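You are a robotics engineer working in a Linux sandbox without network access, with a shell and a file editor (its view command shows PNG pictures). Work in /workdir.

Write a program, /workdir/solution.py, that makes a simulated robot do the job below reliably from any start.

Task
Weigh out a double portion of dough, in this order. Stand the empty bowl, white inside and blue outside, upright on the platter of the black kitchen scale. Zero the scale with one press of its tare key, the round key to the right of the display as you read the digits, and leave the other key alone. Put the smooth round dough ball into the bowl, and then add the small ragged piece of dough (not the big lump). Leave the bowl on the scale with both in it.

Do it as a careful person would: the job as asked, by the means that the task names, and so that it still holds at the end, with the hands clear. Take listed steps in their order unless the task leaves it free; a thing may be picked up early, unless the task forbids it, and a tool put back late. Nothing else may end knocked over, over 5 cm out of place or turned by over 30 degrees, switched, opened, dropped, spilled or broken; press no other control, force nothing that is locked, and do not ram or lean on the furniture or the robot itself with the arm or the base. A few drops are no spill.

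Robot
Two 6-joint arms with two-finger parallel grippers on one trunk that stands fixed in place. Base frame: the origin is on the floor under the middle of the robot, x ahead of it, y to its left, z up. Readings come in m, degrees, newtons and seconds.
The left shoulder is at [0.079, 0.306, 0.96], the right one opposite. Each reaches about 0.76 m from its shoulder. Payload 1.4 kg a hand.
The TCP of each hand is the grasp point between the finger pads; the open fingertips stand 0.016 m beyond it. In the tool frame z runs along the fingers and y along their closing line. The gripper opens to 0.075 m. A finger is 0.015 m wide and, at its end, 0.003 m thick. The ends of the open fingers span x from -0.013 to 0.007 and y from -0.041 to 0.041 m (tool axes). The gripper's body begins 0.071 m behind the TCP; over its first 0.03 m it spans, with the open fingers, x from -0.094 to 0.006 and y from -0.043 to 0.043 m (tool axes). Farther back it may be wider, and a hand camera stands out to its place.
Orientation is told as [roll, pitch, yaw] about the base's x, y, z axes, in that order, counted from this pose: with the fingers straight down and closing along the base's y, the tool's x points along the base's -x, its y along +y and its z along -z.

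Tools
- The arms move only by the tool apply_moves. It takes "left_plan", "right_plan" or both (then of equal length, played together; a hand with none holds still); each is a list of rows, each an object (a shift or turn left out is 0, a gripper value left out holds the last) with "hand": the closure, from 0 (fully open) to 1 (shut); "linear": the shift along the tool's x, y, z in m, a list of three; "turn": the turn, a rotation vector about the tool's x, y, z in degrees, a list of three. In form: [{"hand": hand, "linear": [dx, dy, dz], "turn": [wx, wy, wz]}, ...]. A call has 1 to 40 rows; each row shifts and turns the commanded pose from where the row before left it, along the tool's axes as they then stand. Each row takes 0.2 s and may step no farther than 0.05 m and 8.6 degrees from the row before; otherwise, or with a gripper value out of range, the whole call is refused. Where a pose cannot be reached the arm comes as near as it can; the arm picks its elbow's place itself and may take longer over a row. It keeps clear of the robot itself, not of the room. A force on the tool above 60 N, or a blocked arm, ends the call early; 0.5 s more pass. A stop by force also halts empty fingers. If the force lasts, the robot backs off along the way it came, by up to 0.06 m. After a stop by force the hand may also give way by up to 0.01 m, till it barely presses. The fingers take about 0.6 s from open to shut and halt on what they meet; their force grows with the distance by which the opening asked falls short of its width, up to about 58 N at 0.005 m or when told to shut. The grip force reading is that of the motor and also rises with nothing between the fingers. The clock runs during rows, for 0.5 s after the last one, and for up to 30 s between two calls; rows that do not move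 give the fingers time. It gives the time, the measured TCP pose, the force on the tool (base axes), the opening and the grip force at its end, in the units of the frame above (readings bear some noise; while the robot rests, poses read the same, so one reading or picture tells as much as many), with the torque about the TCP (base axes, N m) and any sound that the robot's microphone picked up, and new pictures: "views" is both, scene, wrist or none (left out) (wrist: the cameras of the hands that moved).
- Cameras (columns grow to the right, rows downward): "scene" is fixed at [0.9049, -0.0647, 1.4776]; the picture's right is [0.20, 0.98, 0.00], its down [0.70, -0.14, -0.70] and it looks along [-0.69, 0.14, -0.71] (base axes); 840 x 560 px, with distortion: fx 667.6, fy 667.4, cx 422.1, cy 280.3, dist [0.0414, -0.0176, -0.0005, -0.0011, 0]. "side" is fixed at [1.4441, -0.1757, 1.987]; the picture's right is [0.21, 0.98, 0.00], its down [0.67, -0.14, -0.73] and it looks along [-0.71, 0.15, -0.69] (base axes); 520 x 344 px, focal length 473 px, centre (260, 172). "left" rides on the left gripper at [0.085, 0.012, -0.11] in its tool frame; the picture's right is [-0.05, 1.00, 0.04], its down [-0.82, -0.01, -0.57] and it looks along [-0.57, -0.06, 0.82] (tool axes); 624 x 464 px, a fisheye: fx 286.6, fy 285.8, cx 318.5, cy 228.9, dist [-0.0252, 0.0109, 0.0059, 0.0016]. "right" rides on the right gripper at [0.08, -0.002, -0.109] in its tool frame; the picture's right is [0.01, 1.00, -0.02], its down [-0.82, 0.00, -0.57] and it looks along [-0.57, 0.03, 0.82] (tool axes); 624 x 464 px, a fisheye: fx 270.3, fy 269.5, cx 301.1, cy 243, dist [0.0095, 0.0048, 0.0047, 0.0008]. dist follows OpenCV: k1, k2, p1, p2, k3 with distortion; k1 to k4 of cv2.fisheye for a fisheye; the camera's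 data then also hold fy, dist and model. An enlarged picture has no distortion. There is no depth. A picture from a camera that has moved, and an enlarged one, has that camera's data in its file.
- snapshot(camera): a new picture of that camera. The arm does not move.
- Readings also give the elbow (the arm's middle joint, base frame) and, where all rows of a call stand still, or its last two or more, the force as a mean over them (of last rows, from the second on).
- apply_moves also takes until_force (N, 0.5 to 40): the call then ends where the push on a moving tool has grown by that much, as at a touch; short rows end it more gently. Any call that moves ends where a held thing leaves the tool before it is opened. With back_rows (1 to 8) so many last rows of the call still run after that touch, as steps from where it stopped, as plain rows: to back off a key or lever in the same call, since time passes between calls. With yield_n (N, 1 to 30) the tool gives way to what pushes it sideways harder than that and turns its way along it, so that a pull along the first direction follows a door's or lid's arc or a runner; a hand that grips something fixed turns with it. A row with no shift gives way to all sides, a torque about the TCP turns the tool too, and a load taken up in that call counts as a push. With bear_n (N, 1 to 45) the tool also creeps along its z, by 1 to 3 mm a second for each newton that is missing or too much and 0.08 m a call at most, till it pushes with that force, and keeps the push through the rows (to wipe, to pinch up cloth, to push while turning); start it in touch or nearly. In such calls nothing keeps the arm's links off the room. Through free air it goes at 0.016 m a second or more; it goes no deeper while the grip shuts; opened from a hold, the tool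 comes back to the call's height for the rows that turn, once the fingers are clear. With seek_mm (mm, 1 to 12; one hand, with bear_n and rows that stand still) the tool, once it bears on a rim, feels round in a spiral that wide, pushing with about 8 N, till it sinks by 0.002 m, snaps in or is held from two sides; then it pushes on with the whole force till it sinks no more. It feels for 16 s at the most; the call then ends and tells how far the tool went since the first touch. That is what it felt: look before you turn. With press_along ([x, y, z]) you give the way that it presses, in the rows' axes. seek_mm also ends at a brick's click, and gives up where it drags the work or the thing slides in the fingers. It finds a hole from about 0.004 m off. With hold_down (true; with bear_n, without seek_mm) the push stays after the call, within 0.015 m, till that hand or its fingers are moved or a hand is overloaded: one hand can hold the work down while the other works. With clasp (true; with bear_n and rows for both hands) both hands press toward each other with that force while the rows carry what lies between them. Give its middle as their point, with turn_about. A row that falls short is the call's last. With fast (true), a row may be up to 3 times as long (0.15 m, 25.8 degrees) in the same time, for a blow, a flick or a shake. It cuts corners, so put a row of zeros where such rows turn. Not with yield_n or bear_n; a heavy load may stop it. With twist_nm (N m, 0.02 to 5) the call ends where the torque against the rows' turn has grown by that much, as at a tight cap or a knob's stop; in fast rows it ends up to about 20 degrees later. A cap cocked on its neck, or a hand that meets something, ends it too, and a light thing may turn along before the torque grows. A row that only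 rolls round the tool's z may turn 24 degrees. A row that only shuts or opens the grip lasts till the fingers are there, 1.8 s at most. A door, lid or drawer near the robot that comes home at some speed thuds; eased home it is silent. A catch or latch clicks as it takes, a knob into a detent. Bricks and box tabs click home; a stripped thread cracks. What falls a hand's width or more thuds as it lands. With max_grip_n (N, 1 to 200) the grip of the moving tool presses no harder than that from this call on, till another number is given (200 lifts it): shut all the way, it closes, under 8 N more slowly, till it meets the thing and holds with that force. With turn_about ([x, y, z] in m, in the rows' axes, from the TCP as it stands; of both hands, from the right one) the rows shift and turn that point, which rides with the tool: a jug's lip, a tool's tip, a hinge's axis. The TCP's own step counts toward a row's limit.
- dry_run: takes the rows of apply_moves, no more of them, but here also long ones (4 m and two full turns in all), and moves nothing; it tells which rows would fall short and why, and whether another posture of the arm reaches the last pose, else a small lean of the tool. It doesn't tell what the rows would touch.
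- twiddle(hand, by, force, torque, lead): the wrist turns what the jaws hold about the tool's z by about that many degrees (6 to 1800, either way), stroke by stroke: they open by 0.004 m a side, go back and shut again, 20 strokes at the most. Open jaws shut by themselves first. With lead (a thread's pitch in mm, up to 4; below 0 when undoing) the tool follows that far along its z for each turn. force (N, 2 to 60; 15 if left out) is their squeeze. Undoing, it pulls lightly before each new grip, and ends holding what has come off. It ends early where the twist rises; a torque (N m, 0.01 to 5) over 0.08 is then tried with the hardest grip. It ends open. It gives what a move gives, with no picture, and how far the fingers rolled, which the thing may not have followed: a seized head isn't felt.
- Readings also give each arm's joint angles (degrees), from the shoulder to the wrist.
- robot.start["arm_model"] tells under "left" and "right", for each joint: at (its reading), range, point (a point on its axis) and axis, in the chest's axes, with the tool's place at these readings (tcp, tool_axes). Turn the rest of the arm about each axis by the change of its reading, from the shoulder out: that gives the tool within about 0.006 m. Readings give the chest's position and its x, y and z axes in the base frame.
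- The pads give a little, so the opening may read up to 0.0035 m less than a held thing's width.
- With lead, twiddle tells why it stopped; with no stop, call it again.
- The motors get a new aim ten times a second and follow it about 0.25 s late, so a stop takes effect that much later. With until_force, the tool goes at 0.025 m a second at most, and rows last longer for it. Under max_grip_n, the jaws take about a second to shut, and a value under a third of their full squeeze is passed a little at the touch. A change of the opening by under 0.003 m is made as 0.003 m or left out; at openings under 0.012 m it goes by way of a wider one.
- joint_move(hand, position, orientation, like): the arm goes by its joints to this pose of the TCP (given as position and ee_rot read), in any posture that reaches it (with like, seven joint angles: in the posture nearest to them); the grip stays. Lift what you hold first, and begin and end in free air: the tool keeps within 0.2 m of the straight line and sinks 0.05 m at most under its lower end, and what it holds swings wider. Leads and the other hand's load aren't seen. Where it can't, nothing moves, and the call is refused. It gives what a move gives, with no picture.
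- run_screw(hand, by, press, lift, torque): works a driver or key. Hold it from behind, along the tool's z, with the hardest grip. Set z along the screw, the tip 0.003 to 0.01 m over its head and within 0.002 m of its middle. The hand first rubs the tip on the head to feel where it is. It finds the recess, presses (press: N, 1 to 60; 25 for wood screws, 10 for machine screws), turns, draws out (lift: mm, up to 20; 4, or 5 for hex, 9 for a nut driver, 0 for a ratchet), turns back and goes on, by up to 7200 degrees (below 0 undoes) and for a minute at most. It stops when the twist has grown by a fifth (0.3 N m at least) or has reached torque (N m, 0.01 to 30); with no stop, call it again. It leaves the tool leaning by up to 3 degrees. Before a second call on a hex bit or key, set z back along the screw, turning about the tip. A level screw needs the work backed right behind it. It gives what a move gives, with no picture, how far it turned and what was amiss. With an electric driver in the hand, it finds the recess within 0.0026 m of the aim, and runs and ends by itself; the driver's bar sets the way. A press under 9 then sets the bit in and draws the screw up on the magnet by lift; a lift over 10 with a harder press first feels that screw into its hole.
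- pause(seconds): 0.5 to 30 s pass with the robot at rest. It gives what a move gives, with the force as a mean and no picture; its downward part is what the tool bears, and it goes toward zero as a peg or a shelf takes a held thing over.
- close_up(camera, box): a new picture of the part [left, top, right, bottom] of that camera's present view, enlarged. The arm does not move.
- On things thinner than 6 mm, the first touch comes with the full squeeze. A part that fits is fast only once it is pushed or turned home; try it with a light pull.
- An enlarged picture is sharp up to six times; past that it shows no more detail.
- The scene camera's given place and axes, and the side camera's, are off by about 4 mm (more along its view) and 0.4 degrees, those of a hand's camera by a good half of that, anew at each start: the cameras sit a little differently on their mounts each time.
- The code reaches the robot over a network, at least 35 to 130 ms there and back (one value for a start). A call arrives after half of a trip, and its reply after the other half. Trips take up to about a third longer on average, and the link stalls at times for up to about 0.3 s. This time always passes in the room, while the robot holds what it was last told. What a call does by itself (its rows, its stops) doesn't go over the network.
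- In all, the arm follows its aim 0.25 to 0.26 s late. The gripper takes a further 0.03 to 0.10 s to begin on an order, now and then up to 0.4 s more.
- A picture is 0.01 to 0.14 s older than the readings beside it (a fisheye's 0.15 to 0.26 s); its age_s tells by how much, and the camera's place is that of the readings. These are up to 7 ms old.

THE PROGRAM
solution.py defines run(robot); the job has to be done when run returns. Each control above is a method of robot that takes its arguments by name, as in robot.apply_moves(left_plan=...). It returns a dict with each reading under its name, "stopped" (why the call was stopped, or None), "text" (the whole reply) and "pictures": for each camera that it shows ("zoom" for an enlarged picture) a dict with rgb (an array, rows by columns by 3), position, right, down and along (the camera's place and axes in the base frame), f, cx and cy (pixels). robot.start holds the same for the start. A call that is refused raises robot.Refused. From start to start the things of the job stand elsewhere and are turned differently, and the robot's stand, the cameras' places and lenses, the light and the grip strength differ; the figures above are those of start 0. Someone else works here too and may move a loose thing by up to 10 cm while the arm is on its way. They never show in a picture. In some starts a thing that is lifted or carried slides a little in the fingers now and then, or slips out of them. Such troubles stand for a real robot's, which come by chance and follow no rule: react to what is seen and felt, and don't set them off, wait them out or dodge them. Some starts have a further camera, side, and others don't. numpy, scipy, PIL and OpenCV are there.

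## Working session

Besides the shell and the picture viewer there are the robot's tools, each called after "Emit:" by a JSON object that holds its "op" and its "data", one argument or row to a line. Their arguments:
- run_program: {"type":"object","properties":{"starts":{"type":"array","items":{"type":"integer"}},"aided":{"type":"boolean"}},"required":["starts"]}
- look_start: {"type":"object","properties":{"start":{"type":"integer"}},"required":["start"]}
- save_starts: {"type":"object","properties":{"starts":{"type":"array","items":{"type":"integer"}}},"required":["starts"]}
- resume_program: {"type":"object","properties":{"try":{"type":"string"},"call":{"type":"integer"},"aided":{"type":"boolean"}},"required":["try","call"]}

Start 0 reads:
time_s: 0.0
left_position: [0.3034, 0.3957, 0.9799]
left_ee_rot: [-0.1, 0.6, -0.1]
left_force: [-0.3, -0.2, -0.3]
left_moment: [0.02, -0.01, 0.0]
left_finger_gap: 0.0751
left_grip_force: 0.1
left_joint angles: [-18.4, 7.2, 0.0, 97.1, 76.3, 90.1, -18.5]
left_elbow: [0.1099, 0.317, 1.222]
right_position: [0.3165, -0.3474, 0.9762]
right_ee_rot: [-0.4, 0.5, -0.1]
right_force: [0.2, -0.3, 0.3]
right_moment: [-0.01, 0.02, 0.0]
right_finger_gap: 0.0751
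right_grip_force: 0.1
right_joint angles: [-8.7, 7.4, 0.0, 97.6, 75.4, 90.5, -8.6]
right_elbow: [0.1128, -0.308, 1.222]
chest position: [-0.0001, 0.0001, 0.9601]
chest axes: [[1.0, 0.0, 0.0], [0.0, 1.0, 0.0], [0.0, 0.0, 1.0]]
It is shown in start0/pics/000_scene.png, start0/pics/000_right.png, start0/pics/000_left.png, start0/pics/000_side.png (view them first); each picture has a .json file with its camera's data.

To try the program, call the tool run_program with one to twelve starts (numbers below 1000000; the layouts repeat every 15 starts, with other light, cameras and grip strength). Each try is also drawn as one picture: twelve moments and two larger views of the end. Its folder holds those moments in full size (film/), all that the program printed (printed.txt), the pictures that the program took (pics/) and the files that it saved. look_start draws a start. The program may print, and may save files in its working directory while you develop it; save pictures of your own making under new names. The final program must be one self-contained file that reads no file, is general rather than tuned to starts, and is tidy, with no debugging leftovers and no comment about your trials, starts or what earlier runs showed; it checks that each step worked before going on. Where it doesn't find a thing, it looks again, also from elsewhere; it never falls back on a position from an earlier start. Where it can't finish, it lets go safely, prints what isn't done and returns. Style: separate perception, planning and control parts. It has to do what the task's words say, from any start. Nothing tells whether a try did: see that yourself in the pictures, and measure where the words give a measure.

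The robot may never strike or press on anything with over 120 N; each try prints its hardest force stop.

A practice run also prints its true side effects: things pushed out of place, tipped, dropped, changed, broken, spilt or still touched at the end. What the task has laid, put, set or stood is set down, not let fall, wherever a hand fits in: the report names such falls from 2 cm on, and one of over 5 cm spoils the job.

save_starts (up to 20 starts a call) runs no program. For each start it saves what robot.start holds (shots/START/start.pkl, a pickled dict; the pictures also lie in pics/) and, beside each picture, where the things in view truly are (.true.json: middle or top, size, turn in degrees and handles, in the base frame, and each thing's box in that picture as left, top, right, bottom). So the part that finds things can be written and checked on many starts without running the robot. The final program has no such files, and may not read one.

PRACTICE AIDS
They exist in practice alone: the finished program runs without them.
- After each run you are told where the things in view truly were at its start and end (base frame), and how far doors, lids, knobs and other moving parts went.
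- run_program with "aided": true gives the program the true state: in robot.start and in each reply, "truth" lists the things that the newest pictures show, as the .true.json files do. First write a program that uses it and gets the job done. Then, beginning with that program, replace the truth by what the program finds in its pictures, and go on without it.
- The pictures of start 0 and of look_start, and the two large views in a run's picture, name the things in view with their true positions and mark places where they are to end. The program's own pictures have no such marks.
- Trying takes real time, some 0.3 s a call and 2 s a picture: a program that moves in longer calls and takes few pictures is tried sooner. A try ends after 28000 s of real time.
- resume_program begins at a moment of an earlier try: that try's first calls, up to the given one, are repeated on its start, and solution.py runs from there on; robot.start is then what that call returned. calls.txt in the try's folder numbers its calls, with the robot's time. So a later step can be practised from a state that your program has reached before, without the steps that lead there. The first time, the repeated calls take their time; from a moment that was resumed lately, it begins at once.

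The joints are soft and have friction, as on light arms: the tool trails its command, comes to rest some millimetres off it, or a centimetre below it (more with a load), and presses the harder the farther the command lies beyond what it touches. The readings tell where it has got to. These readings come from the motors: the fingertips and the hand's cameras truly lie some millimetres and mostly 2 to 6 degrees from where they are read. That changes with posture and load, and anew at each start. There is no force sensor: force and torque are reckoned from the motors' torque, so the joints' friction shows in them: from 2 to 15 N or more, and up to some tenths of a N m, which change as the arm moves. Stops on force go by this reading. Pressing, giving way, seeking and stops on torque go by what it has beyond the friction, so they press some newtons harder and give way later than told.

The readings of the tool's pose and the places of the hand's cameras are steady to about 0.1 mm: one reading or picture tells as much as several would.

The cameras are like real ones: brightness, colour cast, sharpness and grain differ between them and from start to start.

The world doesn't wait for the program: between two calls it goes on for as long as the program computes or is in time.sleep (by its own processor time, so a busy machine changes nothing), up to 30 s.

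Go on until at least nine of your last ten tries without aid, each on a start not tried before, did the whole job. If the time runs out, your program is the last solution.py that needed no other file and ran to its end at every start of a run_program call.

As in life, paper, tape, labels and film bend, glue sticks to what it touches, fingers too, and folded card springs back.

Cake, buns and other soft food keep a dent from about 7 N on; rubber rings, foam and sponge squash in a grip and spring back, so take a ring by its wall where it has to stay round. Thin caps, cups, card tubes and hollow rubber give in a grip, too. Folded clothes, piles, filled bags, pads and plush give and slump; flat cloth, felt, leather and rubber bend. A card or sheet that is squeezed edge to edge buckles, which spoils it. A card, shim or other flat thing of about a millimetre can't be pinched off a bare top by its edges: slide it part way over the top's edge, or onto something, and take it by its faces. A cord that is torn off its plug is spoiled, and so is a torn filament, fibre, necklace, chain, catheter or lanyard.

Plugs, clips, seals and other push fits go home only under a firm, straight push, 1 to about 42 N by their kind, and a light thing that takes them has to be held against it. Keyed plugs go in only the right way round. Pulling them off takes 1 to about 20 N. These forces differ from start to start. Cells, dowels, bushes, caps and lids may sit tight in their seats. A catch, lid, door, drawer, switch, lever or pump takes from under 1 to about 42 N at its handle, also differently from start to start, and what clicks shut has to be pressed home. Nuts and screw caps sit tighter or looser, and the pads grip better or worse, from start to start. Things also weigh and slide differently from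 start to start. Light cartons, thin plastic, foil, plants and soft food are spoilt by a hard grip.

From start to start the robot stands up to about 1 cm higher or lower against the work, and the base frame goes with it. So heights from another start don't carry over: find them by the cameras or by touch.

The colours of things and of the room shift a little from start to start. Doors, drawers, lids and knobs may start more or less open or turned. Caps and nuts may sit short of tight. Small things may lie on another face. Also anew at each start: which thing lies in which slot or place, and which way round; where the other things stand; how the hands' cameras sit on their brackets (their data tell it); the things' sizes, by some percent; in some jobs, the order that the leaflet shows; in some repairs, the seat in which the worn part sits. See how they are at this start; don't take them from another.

```bash
cd /workdir; ls -laR . | head -50; cat start0/pics/*.json; nproc; free -g; python3 -c "import cv2, scipy, numpy; print(cv2.__version__, scipy.__version__, numpy.__version__)"; pip list 2>/dev/null
```

```text
.:
total 16
drwxr-xr-x  4 agent agent 4096 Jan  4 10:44 .
drwxr-xr-x 22 root  root  4096 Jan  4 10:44 ..
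drwxr-xr-x  2 agent agent 4096 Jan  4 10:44 pics
drwxr-xr-x  3 agent agent 4096 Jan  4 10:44 start0

./pics:
total 8
drwxr-xr-x 2 agent agent 4096 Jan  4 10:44 .
drwxr-xr-x 4 agent agent 4096 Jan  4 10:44 ..

./start0:
total 12
drwxr-xr-x 3 agent agent 4096 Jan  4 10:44 .
drwxr-xr-x 4 agent agent 4096 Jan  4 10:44 ..
drwxr-xr-x 2 agent agent 4096 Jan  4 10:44 pics

./start0/pics:
total 1668
drwxr-xr-x 2 agent agent   4096 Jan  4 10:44 .
drwxr-xr-x 3 agent agent   4096 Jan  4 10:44 ..
-rw-r--r-- 1 agent agent    273 Jan  1  1970 000_left.json
-rw-r--r-- 1 agent agent 395936 Jan  1  1970 000_left.png
-rw-r--r-- 1 agent agent    273 Jan  1  1970 000_right.json
-rw-r--r-- 1 agent agent 353351 Jan  1  1970 000_right.png
-rw-r--r-- 1 agent agent    278 Jan  1  1970 000_scene.json
-rw-r--r-- 1 agent agent 612977 Jan  1  1970 000_scene.png
-rw-r--r-- 1 agent agent    196 Jan  1  1970 000_side.json
-rw-r--r-- 1 agent agent 314962 Jan  1  1970 000_side.png
{"position": [0.2184, 0.408, 1.0899], "right": [0.0465, 0.9981, -0.0404], "down": [0.8283, -0.0159, 0.5601], "along": [0.5584, -0.0595, -0.8275], "f": 286.6, "cx": 318.5, "cy": 228.9, "fy": 285.8, "dist": [-0.0252, 0.0109, 0.0059, 0.0016], "model": "fisheye", "age_s": 0.2}{"position": [0.2363, -0.3476, 1.0856], "right": [-0.0099, 0.9998, 0.0188], "down": [0.8258, -0.0024, 0.5639], "along": [0.5639, 0.021, -0.8256], "f": 270.3, "cx": 301.1, "cy": 243.0, "fy": 269.5, "dist": [0.0095, 0.0048, 0.0047, 0.0008], "model": "fisheye", "age_s": 0.22}{"position": [0.9049, -0.0647, 1.4776], "right": [0.1983, 0.9801, 0.0], "down": [0.6979, -0.1412, -0.7021], "along": [-0.6881, 0.1392, -0.7121], "f": 667.6, "cx": 422.1, "cy": 280.3, "fy": 667.4, "dist": [0.0414, -0.0176, -0.0005, -0.0011, 0], "model": "radial", "age_s": 0.039}{"position": [1.4441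, -0.1757, 1.987], "right": [0.2064, 0.9785, 0.0], "down": [0.6715, -0.1417, -0.7273], "along": [-0.7117, 0.1501, -0.6863], "f": 472.6, "cx": 260.0, "cy": 172.0, "age_s": 0.03}2
               total        used        free      shared  buff/cache   available
Mem:               3           0           3           0           0           3
Swap:              0           0           0
4.12.0 1.16.1 2.3.5
```

View /workdir/start0/pics/000_scene.png

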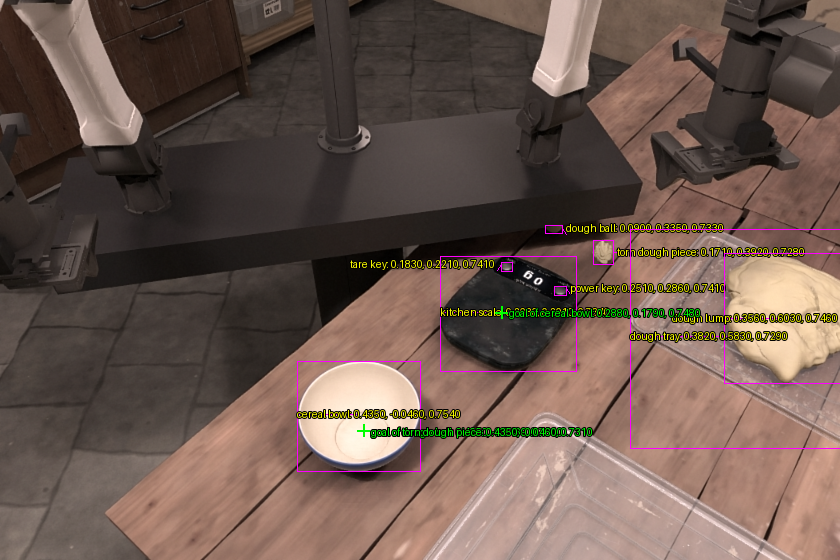

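View /workdir/start0/pics/000_right.png

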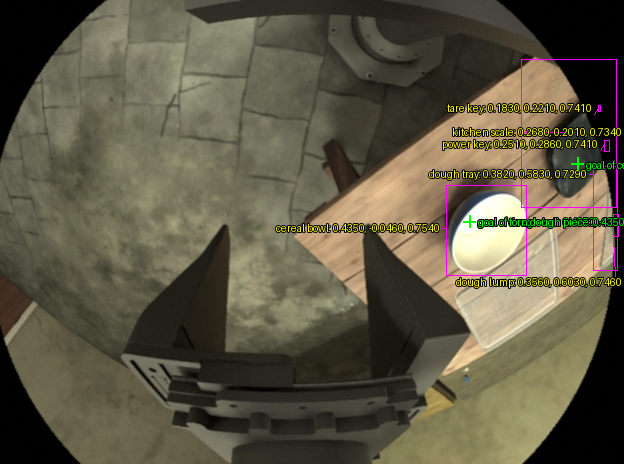

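View /workdir/start0/pics/000_left.png

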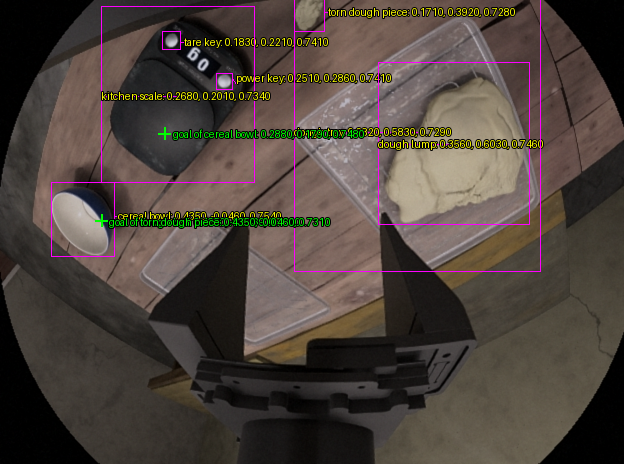

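View /workdir/start0/pics/000_side.png

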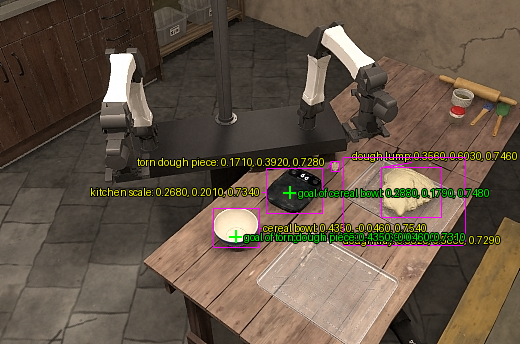

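Emit:
{"op": "save_starts", "data": {
  "starts": [0,1,2,3,4,5,6,7,8,9,10,11,12,13,14,15,16,17,18,19]
}}

```text
shots/0: start.pkl, pics/000_scene.true.json, pics/000_right.true.json, pics/000_left.true.json, pics/000_side.true.json
shots/1: start.pkl, pics/000_scene.true.json, pics/000_right.true.json, pics/000_left.true.json, pics/000_side.true.json
shots/2: start.pkl, pics/000_scene.true.json, pics/000_right.true.json, pics/000_left.true.json, pics/000_side.true.json
shots/3: start.pkl, pics/000_scene.true.json, pics/000_right.true.json, pics/000_left.true.json, pics/000_side.true.json
shots/4: start.pkl, pics/000_scene.true.json, pics/000_right.true.json, pics/000_left.true.json, pics/000_side.true.json
shots/5: start.pkl, pics/000_scene.true.json, pics/000_right.true.json, pics/000_left.true.json, pics/000_side.true.json
shots/6: start.pkl, pics/000_scene.true.json, pics/000_right.true.json, pics/000_left.true.json, pics/000_side.true.json
shots/7: start.pkl, pics/000_scene.true.json, pics/000_right.true.json, pics/000_left.true.json, pics/000_side.true.json
shots/8: start.pkl, pics/000_scene.true.json, pics/000_right.true.json, pics/000_left.true.json, pics/000_side.true.json
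shots/9: start.pkl, pics/000_scene.true.json, pics/000_right.true.json, pics/000_left.true.json, pics/000_side.true.json
shots/10: start.pkl, pics/000_scene.true.json, pics/000_right.true.json, pics/000_left.true.json, pics/000_side.true.json
shots/11: start.pkl, pics/000_scene.true.json, pics/000_right.true.json, pics/000_left.true.json, pics/000_side.true.json
shots/12: start.pkl, pics/000_scene.true.json, pics/000_right.true.json, pics/000_left.true.json, pics/000_side.true.json
shots/13: start.pkl, pics/000_scene.true.json, pics/000_right.true.json, pics/000_left.true.json, pics/000_side.true.json
shots/14: start.pkl, pics/000_scene.true.json, pics/000_right.true.json, pics/000_left.true.json, pics/000_side.true.json
shots/15: start.pkl, pics/000_scene.true.json, pics/000_right.true.json, pics/000_left.true.json, pics/000_side.true.json
shots/16: start.pkl, pics/000_scene.true.json, pics/000_right.true.json, pics/000_left.true.json, pics/000_side.true.json
shots/17: start.pkl, pics/000_scene.true.json, pics/000_right.true.json, pics/000_left.true.json, pics/000_side.true.json
shots/18: start.pkl, pics/000_scene.true.json, pics/000_right.true.json, pics/000_left.true.json, pics/000_side.true.json
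shots/19: start.pkl, pics/000_scene.true.json, pics/000_right.true.json, pics/000_left.true.json, pics/000_side.true.json
```

```bash
cd /workdir; mkdir -p dev view; cat > dev/util.py <<'E'
import pickle, json, glob, numpy as np, cv2, os
def load(s):
    return pickle.load(open(f'/workdir/shots/{s}/start.pkl','rb'))
def truth(s):
    T={}
    for f in glob.glob(f'/workdir/shots/{s}/pics/*.true.json'):
        for t in json.load(open(f))['things']: T.setdefault(t['name'],t)
    return T
def sheet(ims, cols, name, labels=None):
    h=max(i.shape[0] for i in ims); w=max(i.shape[1] for i in ims)
    rows=(len(ims)+cols-1)//cols
    S=np.zeros((rows*h,cols*w,3),np.uint8)
    for k,i in enumerate(ims):
        if i.ndim==2: i=np.dstack([i]*3)
        i=np.ascontiguousarray(i).copy()
        if labels is not None: cv2.putText(i,str(labels[k]),(4,16),0,0.55,(0,255,0),1)
        S[k//cols*h:k//cols*h+i.shape[0],k%cols*w:k%cols*w+i.shape[1]]=i
    cv2.imwrite('/workdir/view/'+name,S[...,::-1])
E
cd dev; python3 -c "
from util import *
for s in range(20):
    T=truth(s); S=load(s)
    print(s, list(S['pictures']), S['left_position'],S['right_position'], S['pictures']['scene']['position'], S['pictures']['scene']['along'],S['pictures']['scene']['f'])
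    for n,t in T.items():
        print('    ',n,t.get('centre',t.get('top')),t.get('size',''),t.get('yaw',''),t.get('foot_top_z',t.get('top_z','')))
for a in range(0,20,4):
    sheet([load(s)['pictures']['scene']['rgb'] for s in range(a,a+4)],2,f'sc{a}.png',list(range(a,a+4)))
"
```

```text
0 ['scene', 'right', 'left', 'side'] [0.3034, 0.3957, 0.9799] [0.3165, -0.3474, 0.9762] [ 0.9049 -0.0647  1.4776] [-0.6881  0.1392 -0.7121] 667.6
     cereal bowl [0.435, -0.046, 0.754] [0.15, 0.148, 0.068] 123.0 [0.72, 0.788]
     scale platter [0.288, 0.179, 0.748] [0.132, 0.124] -136.0 
     tare key [0.183, 0.221, 0.741]   
     dough ball [0.09, 0.335, 0.733]   0.745
     torn dough piece [0.171, 0.392, 0.728]   0.739
     power key [0.251, 0.286, 0.741]   
     dough lump [0.356, 0.603, 0.746]   0.786
     kitchen scale [0.268, 0.201, 0.734] [0.16, 0.212, 0.028] -136.0 [0.721, 0.748]
     dough tray [0.382, 0.583, 0.729] [0.288, 0.361, 0.016] 128.0 [0.72, 0.737]
1 ['scene', 'right', 'left', 'side'] [0.2695, 0.0469, 1.007] [0.3403, -0.2791, 0.9762] [ 0.0937 -0.6697  1.4769] [ 0.1465  0.6264 -0.7656] 748.0
     cereal bowl [0.281, -0.326, 0.75] [0.15, 0.148, 0.068] 104.0 [0.716, 0.784]
     scale platter [0.293, -0.077, 0.744] [0.132, 0.124] 169.0 
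     tare key [0.267, 0.034, 0.737]   
     dough ball [0.279, 0.186, 0.729]   0.741
     torn dough piece [0.377, 0.168, 0.724]   0.735
     power key [0.359, 0.015, 0.737]   
     kitchen scale [0.299, -0.047, 0.73] [0.16, 0.212, 0.028] 169.0 [0.717, 0.744]
     ball tray [0.589, -0.326, 0.725] [0.288, 0.361, 0.016] 84.0 [0.716, 0.733]
2 ['scene', 'right', 'left', 'side'] [0.3131, 0.2374, 0.9843] [0.2914, -0.4166, 0.9826] [ 0.719  -0.559   1.4993] [-0.3575  0.6173 -0.7008] 773.0
     cereal bowl [0.583, -0.106, 0.759] [0.15, 0.148, 0.068] 115.0 [0.725, 0.793]
     scale platter [0.384, 0.07, 0.753] [0.132, 0.124] -147.0 
     tare key [0.288, 0.13, 0.746]   
     dough ball [0.169, 0.208, 0.737]   0.75
     torn dough piece [0.242, 0.276, 0.733]   0.743
     power key [0.366, 0.182, 0.746]   
     kitchen scale [0.367, 0.095, 0.739] [0.16, 0.212, 0.028] -147.0 [0.725, 0.753]
     dough lump [0.397, 0.51, 0.751]   0.791
     dough tray [0.425, 0.494, 0.733] [0.288, 0.361, 0.016] 136.0 [0.725, 0.741]
3 ['scene', 'right', 'left', 'side'] [0.3132, 0.404, 0.989] [0.3981, -0.3027, 0.8847] [0.7788 0.6516 1.3813] [-0.536  -0.5887 -0.6051] 778.2
     cereal bowl [0.556, 0.033, 0.763] [0.15, 0.148, 0.068] 46.0 [0.729, 0.797]
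     scale platter [0.351, 0.244, 0.757] [0.132, 0.124] -129.0 
     tare key [0.241, 0.273, 0.75]   
     dough ball [0.142, 0.404, 0.741]   0.754
     torn dough piece [0.222, 0.462, 0.737]   0.747
     power key [0.301, 0.346, 0.75]   
     kitchen scale [0.328, 0.263, 0.743] [0.16, 0.212, 0.028] -129.0 [0.729, 0.757]
     dough lump [0.405, 0.675, 0.755]   0.795
     dough tray [0.43, 0.656, 0.737] [0.288, 0.361, 0.016] 129.0 [0.729, 0.745]
4 ['scene', 'right', 'left', 'side'] [0.3376, 0.2056, 0.972] [0.2834, -0.4282, 0.9684] [ 0.8712 -0.4983  1.3297] [-0.6706  0.4067 -0.6204] 688.2
     cereal bowl [0.565, -0.116, 0.746] [0.15, 0.148, 0.068] 129.0 [0.712, 0.78]
     scale platter [0.442, 0.05, 0.74] [0.132, 0.124] -139.0 
     tare key [0.338, 0.097, 0.733]   
     dough ball [0.221, 0.201, 0.725]   0.737
     torn dough piece [0.297, 0.266, 0.72]   0.73
     power key [0.409, 0.159, 0.733]   
     kitchen scale [0.422, 0.073, 0.726] [0.16, 0.212, 0.028] -139.0 [0.712, 0.74]
     dough lump [0.459, 0.495, 0.738]   0.778
     dough tray [0.487, 0.478, 0.72] [0.288, 0.361, 0.016] 134.0 [0.712, 0.729]
5 ['scene', 'right', 'left', 'side'] [0.2608, 0.2976, 1.0272] [0.3117, -0.3636, 0.9796] [ 0.9856 -0.0735  1.3759] [-0.7558  0.1602 -0.6349] 687.5
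     cereal bowl [0.481, -0.076, 0.758] [0.15, 0.148, 0.068] -134.0 [0.724, 0.792]
     scale platter [0.375, 0.173, 0.751] [0.132, 0.124] -129.0 
     tare key [0.265, 0.201, 0.744]   
     dough ball [0.176, 0.33, 0.736]   0.748
     torn dough piece [0.258, 0.386, 0.731]   0.742
     power key [0.324, 0.275, 0.744]   
     kitchen scale [0.352, 0.192, 0.737] [0.16, 0.212, 0.028] -129.0 [0.724, 0.751]
     dough lump [0.445, 0.595, 0.749]   0.789
6 ['scene', 'right', 'left', 'side'] [0.3329, 0.2124, 0.9761] [0.2972, -0.4082, 0.9757] [ 0.9017 -0.346   1.371 ] [-0.7015  0.2569 -0.6648] 606.1
     cereal bowl [0.522, -0.174, 0.752] [0.15, 0.148, 0.068] 125.0 [0.718, 0.786]
     scale platter [0.351, 0.112, 0.745] [0.132, 0.124] -130.0 
     tare key [0.242, 0.143, 0.739]   
     dough ball [0.156, 0.272, 0.73]   0.743
     torn dough piece [0.238, 0.328, 0.725]   0.736
     power key [0.302, 0.215, 0.739]   
     kitchen scale [0.328, 0.132, 0.732] [0.16, 0.212, 0.028] -130.0 [0.718, 0.745]
     dough lump [0.425, 0.537, 0.744]   0.783
     dough tray [0.45, 0.517, 0.726] [0.288, 0.361, 0.016] 127.0 [0.718, 0.734]
7 ['scene', 'right', 'left', 'side'] [0.2817, 0.1796, 1.0009] [0.2923, -0.4137, 0.9712] [ 0.5418 -0.6579  1.4682] [-0.196   0.7242 -0.6612] 769.1
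     cereal bowl [0.564, -0.14, 0.749] [0.15, 0.148, 0.068] 152.0 [0.715, 0.783]
     scale platter [0.387, 0.107, 0.743] [0.132, 0.124] -129.0 
     tare key [0.277, 0.135, 0.736]   
     dough ball [0.172, 0.234, 0.728]   0.74
     torn dough piece [0.243, 0.303, 0.723]   0.734
     power key [0.336, 0.208, 0.736]   
     kitchen scale [0.364, 0.126, 0.729] [0.16, 0.212, 0.028] -129.0 [0.716, 0.743]
8 ['scene', 'right', 'left', 'side'] [0.3213, 0.2276, 0.9817] [0.2975, -0.4055, 0.981] [0.9685 0.21   1.3917] [-0.7216 -0.2295 -0.6531] 718.4
     cereal bowl [0.548, -0.136, 0.756] [0.15, 0.148, 0.068] 110.0 [0.722, 0.79]
     scale platter [0.399, 0.109, 0.75] [0.132, 0.124] -146.0 
     tare key [0.303, 0.168, 0.743]   
     dough ball [0.205, 0.264, 0.735]   0.747
     torn dough piece [0.285, 0.323, 0.73]   0.74
     power key [0.381, 0.221, 0.743]   
     kitchen scale [0.383, 0.134, 0.736] [0.16, 0.212, 0.028] -146.0 [0.722, 0.75]
     dough lump [0.465, 0.538, 0.748]   0.788
     dough tray [0.491, 0.519, 0.73] [0.288, 0.361, 0.016] 129.0 [0.722, 0.739]
9 ['scene', 'right', 'left', 'side'] [0.2668, 0.0544, 0.9706] [0.3084, -0.2463, 0.994] [1.0057 0.2779 1.5907] [-0.6804 -0.3066 -0.6656] 800.3
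     cereal bowl [0.262, -0.304, 0.744] [0.15, 0.148, 0.068] 97.0 [0.71, 0.778]
     scale platter [0.339, -0.098, 0.738] [0.132, 0.124] -171.0 
     tare key [0.277, -0.002, 0.731]   
     dough ball [0.279, 0.142, 0.723]   0.735
     torn dough piece [0.378, 0.139, 0.718]   0.728
     power key [0.37, 0.012, 0.731]   
     kitchen scale [0.334, -0.068, 0.724] [0.16, 0.212, 0.028] -171.0 [0.71, 0.738]
10 ['scene', 'right', 'left', 'side'] [0.2714, 0.0325, 0.9766] [0.3029, -0.2523, 1.0131] [ 1.0897 -0.2965  1.6949] [-0.6907  0.1571 -0.7059] 754.0
     cereal bowl [0.358, -0.356, 0.75] [0.15, 0.148, 0.068] -165.0 [0.716, 0.784]
     scale platter [0.332, -0.094, 0.744] [0.132, 0.124] 175.0 
     tare key [0.294, 0.013, 0.737]   
     dough ball [0.264, 0.154, 0.728]   0.741
     torn dough piece [0.363, 0.155, 0.724]   0.734
     power key [0.388, 0.005, 0.737]   
     kitchen scale [0.334, -0.064, 0.73] [0.16, 0.212, 0.028] 175.0 [0.716, 0.744]
11 ['scene', 'right', 'left', 'side'] [0.3008, 0.4001, 1.0319] [0.316, -0.3476, 0.9812] [ 0.5946 -0.4703  1.5024] [-0.3089  0.6273 -0.7149] 701.2
     cereal bowl [0.488, -0.06, 0.759] [0.15, 0.148, 0.068] 51.0 [0.725, 0.793]
     scale platter [0.341, 0.231, 0.753] [0.132, 0.124] -144.0 
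     tare key [0.243, 0.288, 0.746]   
     dough ball [0.149, 0.39, 0.738]   0.75
     torn dough piece [0.23, 0.448, 0.733]   0.743
     power key [0.319, 0.343, 0.746]   
     kitchen scale [0.324, 0.256, 0.739] [0.16, 0.212, 0.028] -144.0 [0.725, 0.753]
     dough lump [0.413, 0.661, 0.751]   0.791
     dough tray [0.439, 0.641, 0.733] [0.288, 0.361, 0.016] 128.0 [0.725, 0.742]
12 ['scene', 'right', 'left', 'side'] [0.2679, 0.2896, 1.0128] [0.3969, -0.3027, 0.8847] [ 0.4167 -0.5065  1.5136] [-0.102   0.7264 -0.6797] 754.0
     cereal bowl [0.547, 0.019, 0.76] [0.15, 0.148, 0.068] 168.0 [0.726, 0.794]
     scale platter [0.37, 0.191, 0.754] [0.132, 0.124] -137.0 
     tare key [0.265, 0.234, 0.747]   
     dough ball [0.147, 0.316, 0.738]   0.751
     torn dough piece [0.218, 0.386, 0.734]   0.744
     power key [0.334, 0.299, 0.747]   
     kitchen scale [0.35, 0.213, 0.74] [0.16, 0.212, 0.028] -137.0 [0.726, 0.754]
     dough lump [0.364, 0.625, 0.752]   0.791
     dough tray [0.392, 0.61, 0.734] [0.288, 0.361, 0.016] 138.0 [0.726, 0.742]
13 ['scene', 'right', 'left', 'side'] [0.3295, 0.2158, 0.9918] [0.2959, -0.41, 0.9654] [ 0.9156 -0.0831  1.4984] [-0.608   0.103  -0.7872] 549.0
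     cereal bowl [0.571, -0.117, 0.744] [0.15, 0.148, 0.068] -122.0 [0.71, 0.778]
     scale platter [0.388, 0.102, 0.738] [0.132, 0.124] -131.0 
     tare key [0.279, 0.134, 0.731]   
     dough ball [0.182, 0.246, 0.722]   0.735
     torn dough piece [0.259, 0.309, 0.718]   0.728
     power key [0.341, 0.205, 0.731]   
     kitchen scale [0.365, 0.121, 0.724] [0.16, 0.212, 0.028] -131.0 [0.71, 0.738]
     dough lump [0.429, 0.533, 0.736]   0.775
     dough tray [0.455, 0.515, 0.718] [0.288, 0.361, 0.016] 132.0 [0.71, 0.726]
14 ['scene', 'right', 'left', 'side'] [0.2977, 0.3644, 0.9719] [0.3132, -0.3583, 0.9669] [ 0.6414 -0.3199  1.5624] [-0.4281  0.3824 -0.8189] 674.8
     cereal bowl [0.435, -0.041, 0.747] [0.15, 0.148, 0.068] -70.0 [0.713, 0.781]
     scale platter [0.33, 0.13, 0.74] [0.132, 0.124] -154.0 
     tare key [0.243, 0.203, 0.734]   
     dough ball [0.136, 0.281, 0.725]   0.738
     torn dough piece [0.215, 0.342, 0.72]   0.731
     power key [0.328, 0.244, 0.734]   
     dough lump [0.39, 0.561, 0.739]   0.778
     kitchen scale [0.317, 0.157, 0.727] [0.16, 0.212, 0.028] -154.0 [0.713, 0.74]
     dough tray [0.416, 0.542, 0.721] [0.288, 0.361, 0.016] 130.0 [0.713, 0.729]
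15 ['scene', 'right', 'left', 'side'] [0.2411, 0.3597, 0.9789] [0.3161, -0.3473, 0.976] [ 0.9422 -0.0199  1.3808] [-0.7639  0.1035 -0.637 ] 683.4
     cereal bowl [0.435, -0.046, 0.754] [0.15, 0.148, 0.068] 123.0 [0.72, 0.788]
     scale platter [0.288, 0.179, 0.748] [0.132, 0.124] -136.0 
     tare key [0.183, 0.221, 0.741]   
     dough ball [0.09, 0.335, 0.733]   0.745
     torn dough piece [0.171, 0.392, 0.728]   0.739
     power key [0.251, 0.286, 0.741]   
     kitchen scale [0.268, 0.201, 0.734] [0.16, 0.212, 0.028] -136.0 [0.721, 0.748]
     dough lump [0.356, 0.603, 0.746]   0.786
     dough tray [0.382, 0.583, 0.729] [0.288, 0.361, 0.016] 128.0 [0.72, 0.737]
16 ['scene', 'right', 'left', 'side'] [0.2716, 0.0348, 0.9996] [0.3285, -0.2177, 0.9757] [ 0.8069 -0.103   1.4374] [-0.711   0.0024 -0.7031] 769.1
     cereal bowl [0.281, -0.326, 0.75] [0.15, 0.148, 0.068] 104.0 [0.716, 0.784]
     scale platter [0.293, -0.077, 0.744] [0.132, 0.124] 169.0 
     tare key [0.267, 0.034, 0.737]   
     dough ball [0.279, 0.186, 0.729]   0.741
     torn dough piece [0.377, 0.168, 0.724]   0.735
     power key [0.359, 0.015, 0.737]   
     kitchen scale [0.299, -0.047, 0.73] [0.16, 0.212, 0.028] 169.0 [0.717, 0.744]
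     ball tray [0.589, -0.326, 0.725] [0.288, 0.361, 0.016] 84.0 [0.716, 0.733]
17 ['scene', 'right', 'left', 'side'] [0.3019, 0.2486, 0.9835] [0.2932, -0.4192, 0.9823] [ 0.5835 -0.5253  1.6041] [-0.2327  0.5802 -0.7805] 776.8
     cereal bowl [0.583, -0.106, 0.759] [0.15, 0.148, 0.068] 115.0 [0.725, 0.793]
     scale platter [0.384, 0.07, 0.753] [0.132, 0.124] -147.0 
     tare key [0.288, 0.13, 0.746]   
     dough ball [0.169, 0.208, 0.737]   0.75
     torn dough piece [0.242, 0.276, 0.733]   0.743
     power key [0.366, 0.182, 0.746]   
     kitchen scale [0.367, 0.095, 0.739] [0.16, 0.212, 0.028] -147.0 [0.725, 0.753]
     dough lump [0.396, 0.51, 0.751]   0.791
     dough tray [0.424, 0.494, 0.733] [0.288, 0.361, 0.016] 136.0 [0.725, 0.741]
18 ['scene', 'right', 'left', 'side'] [0.2712, 0.2883, 0.9879] [0.3158, -0.3481, 0.9839] [1.0395 0.1626 1.3519] [-0.7879 -0.1044 -0.6069] 702.1
     cereal bowl [0.556, 0.033, 0.763] [0.15, 0.148, 0.068] 46.0 [0.729, 0.797]
     scale platter [0.351, 0.244, 0.757] [0.132, 0.124] -129.0 
     tare key [0.241, 0.273, 0.75]   
     dough ball [0.142, 0.404, 0.741]   0.754
     torn dough piece [0.222, 0.462, 0.737]   0.747
     power key [0.301, 0.346, 0.75]   
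     kitchen scale [0.328, 0.263, 0.743] [0.16, 0.212, 0.028] -129.0 [0.729, 0.757]
19 ['scene', 'right', 'left', 'side'] [0.2947, 0.1572, 0.972] [0.2854, -0.4308, 0.9697] [ 0.4303 -0.6431  1.502 ] [-0.0804  0.7145 -0.695 ] 754.0
     cereal bowl [0.565, -0.116, 0.746] [0.15, 0.148, 0.068] 129.0 [0.712, 0.78]
     scale platter [0.442, 0.05, 0.74] [0.132, 0.124] -139.0 
     tare key [0.338, 0.097, 0.733]   
     dough ball [0.221, 0.201, 0.725]   0.737
     torn dough piece [0.297, 0.266, 0.72]   0.73
     power key [0.409, 0.159, 0.733]   
     kitchen scale [0.422, 0.073, 0.726] [0.16, 0.212, 0.028] -139.0 [0.712, 0.74]
     dough lump [0.459, 0.495, 0.738]   0.778
```

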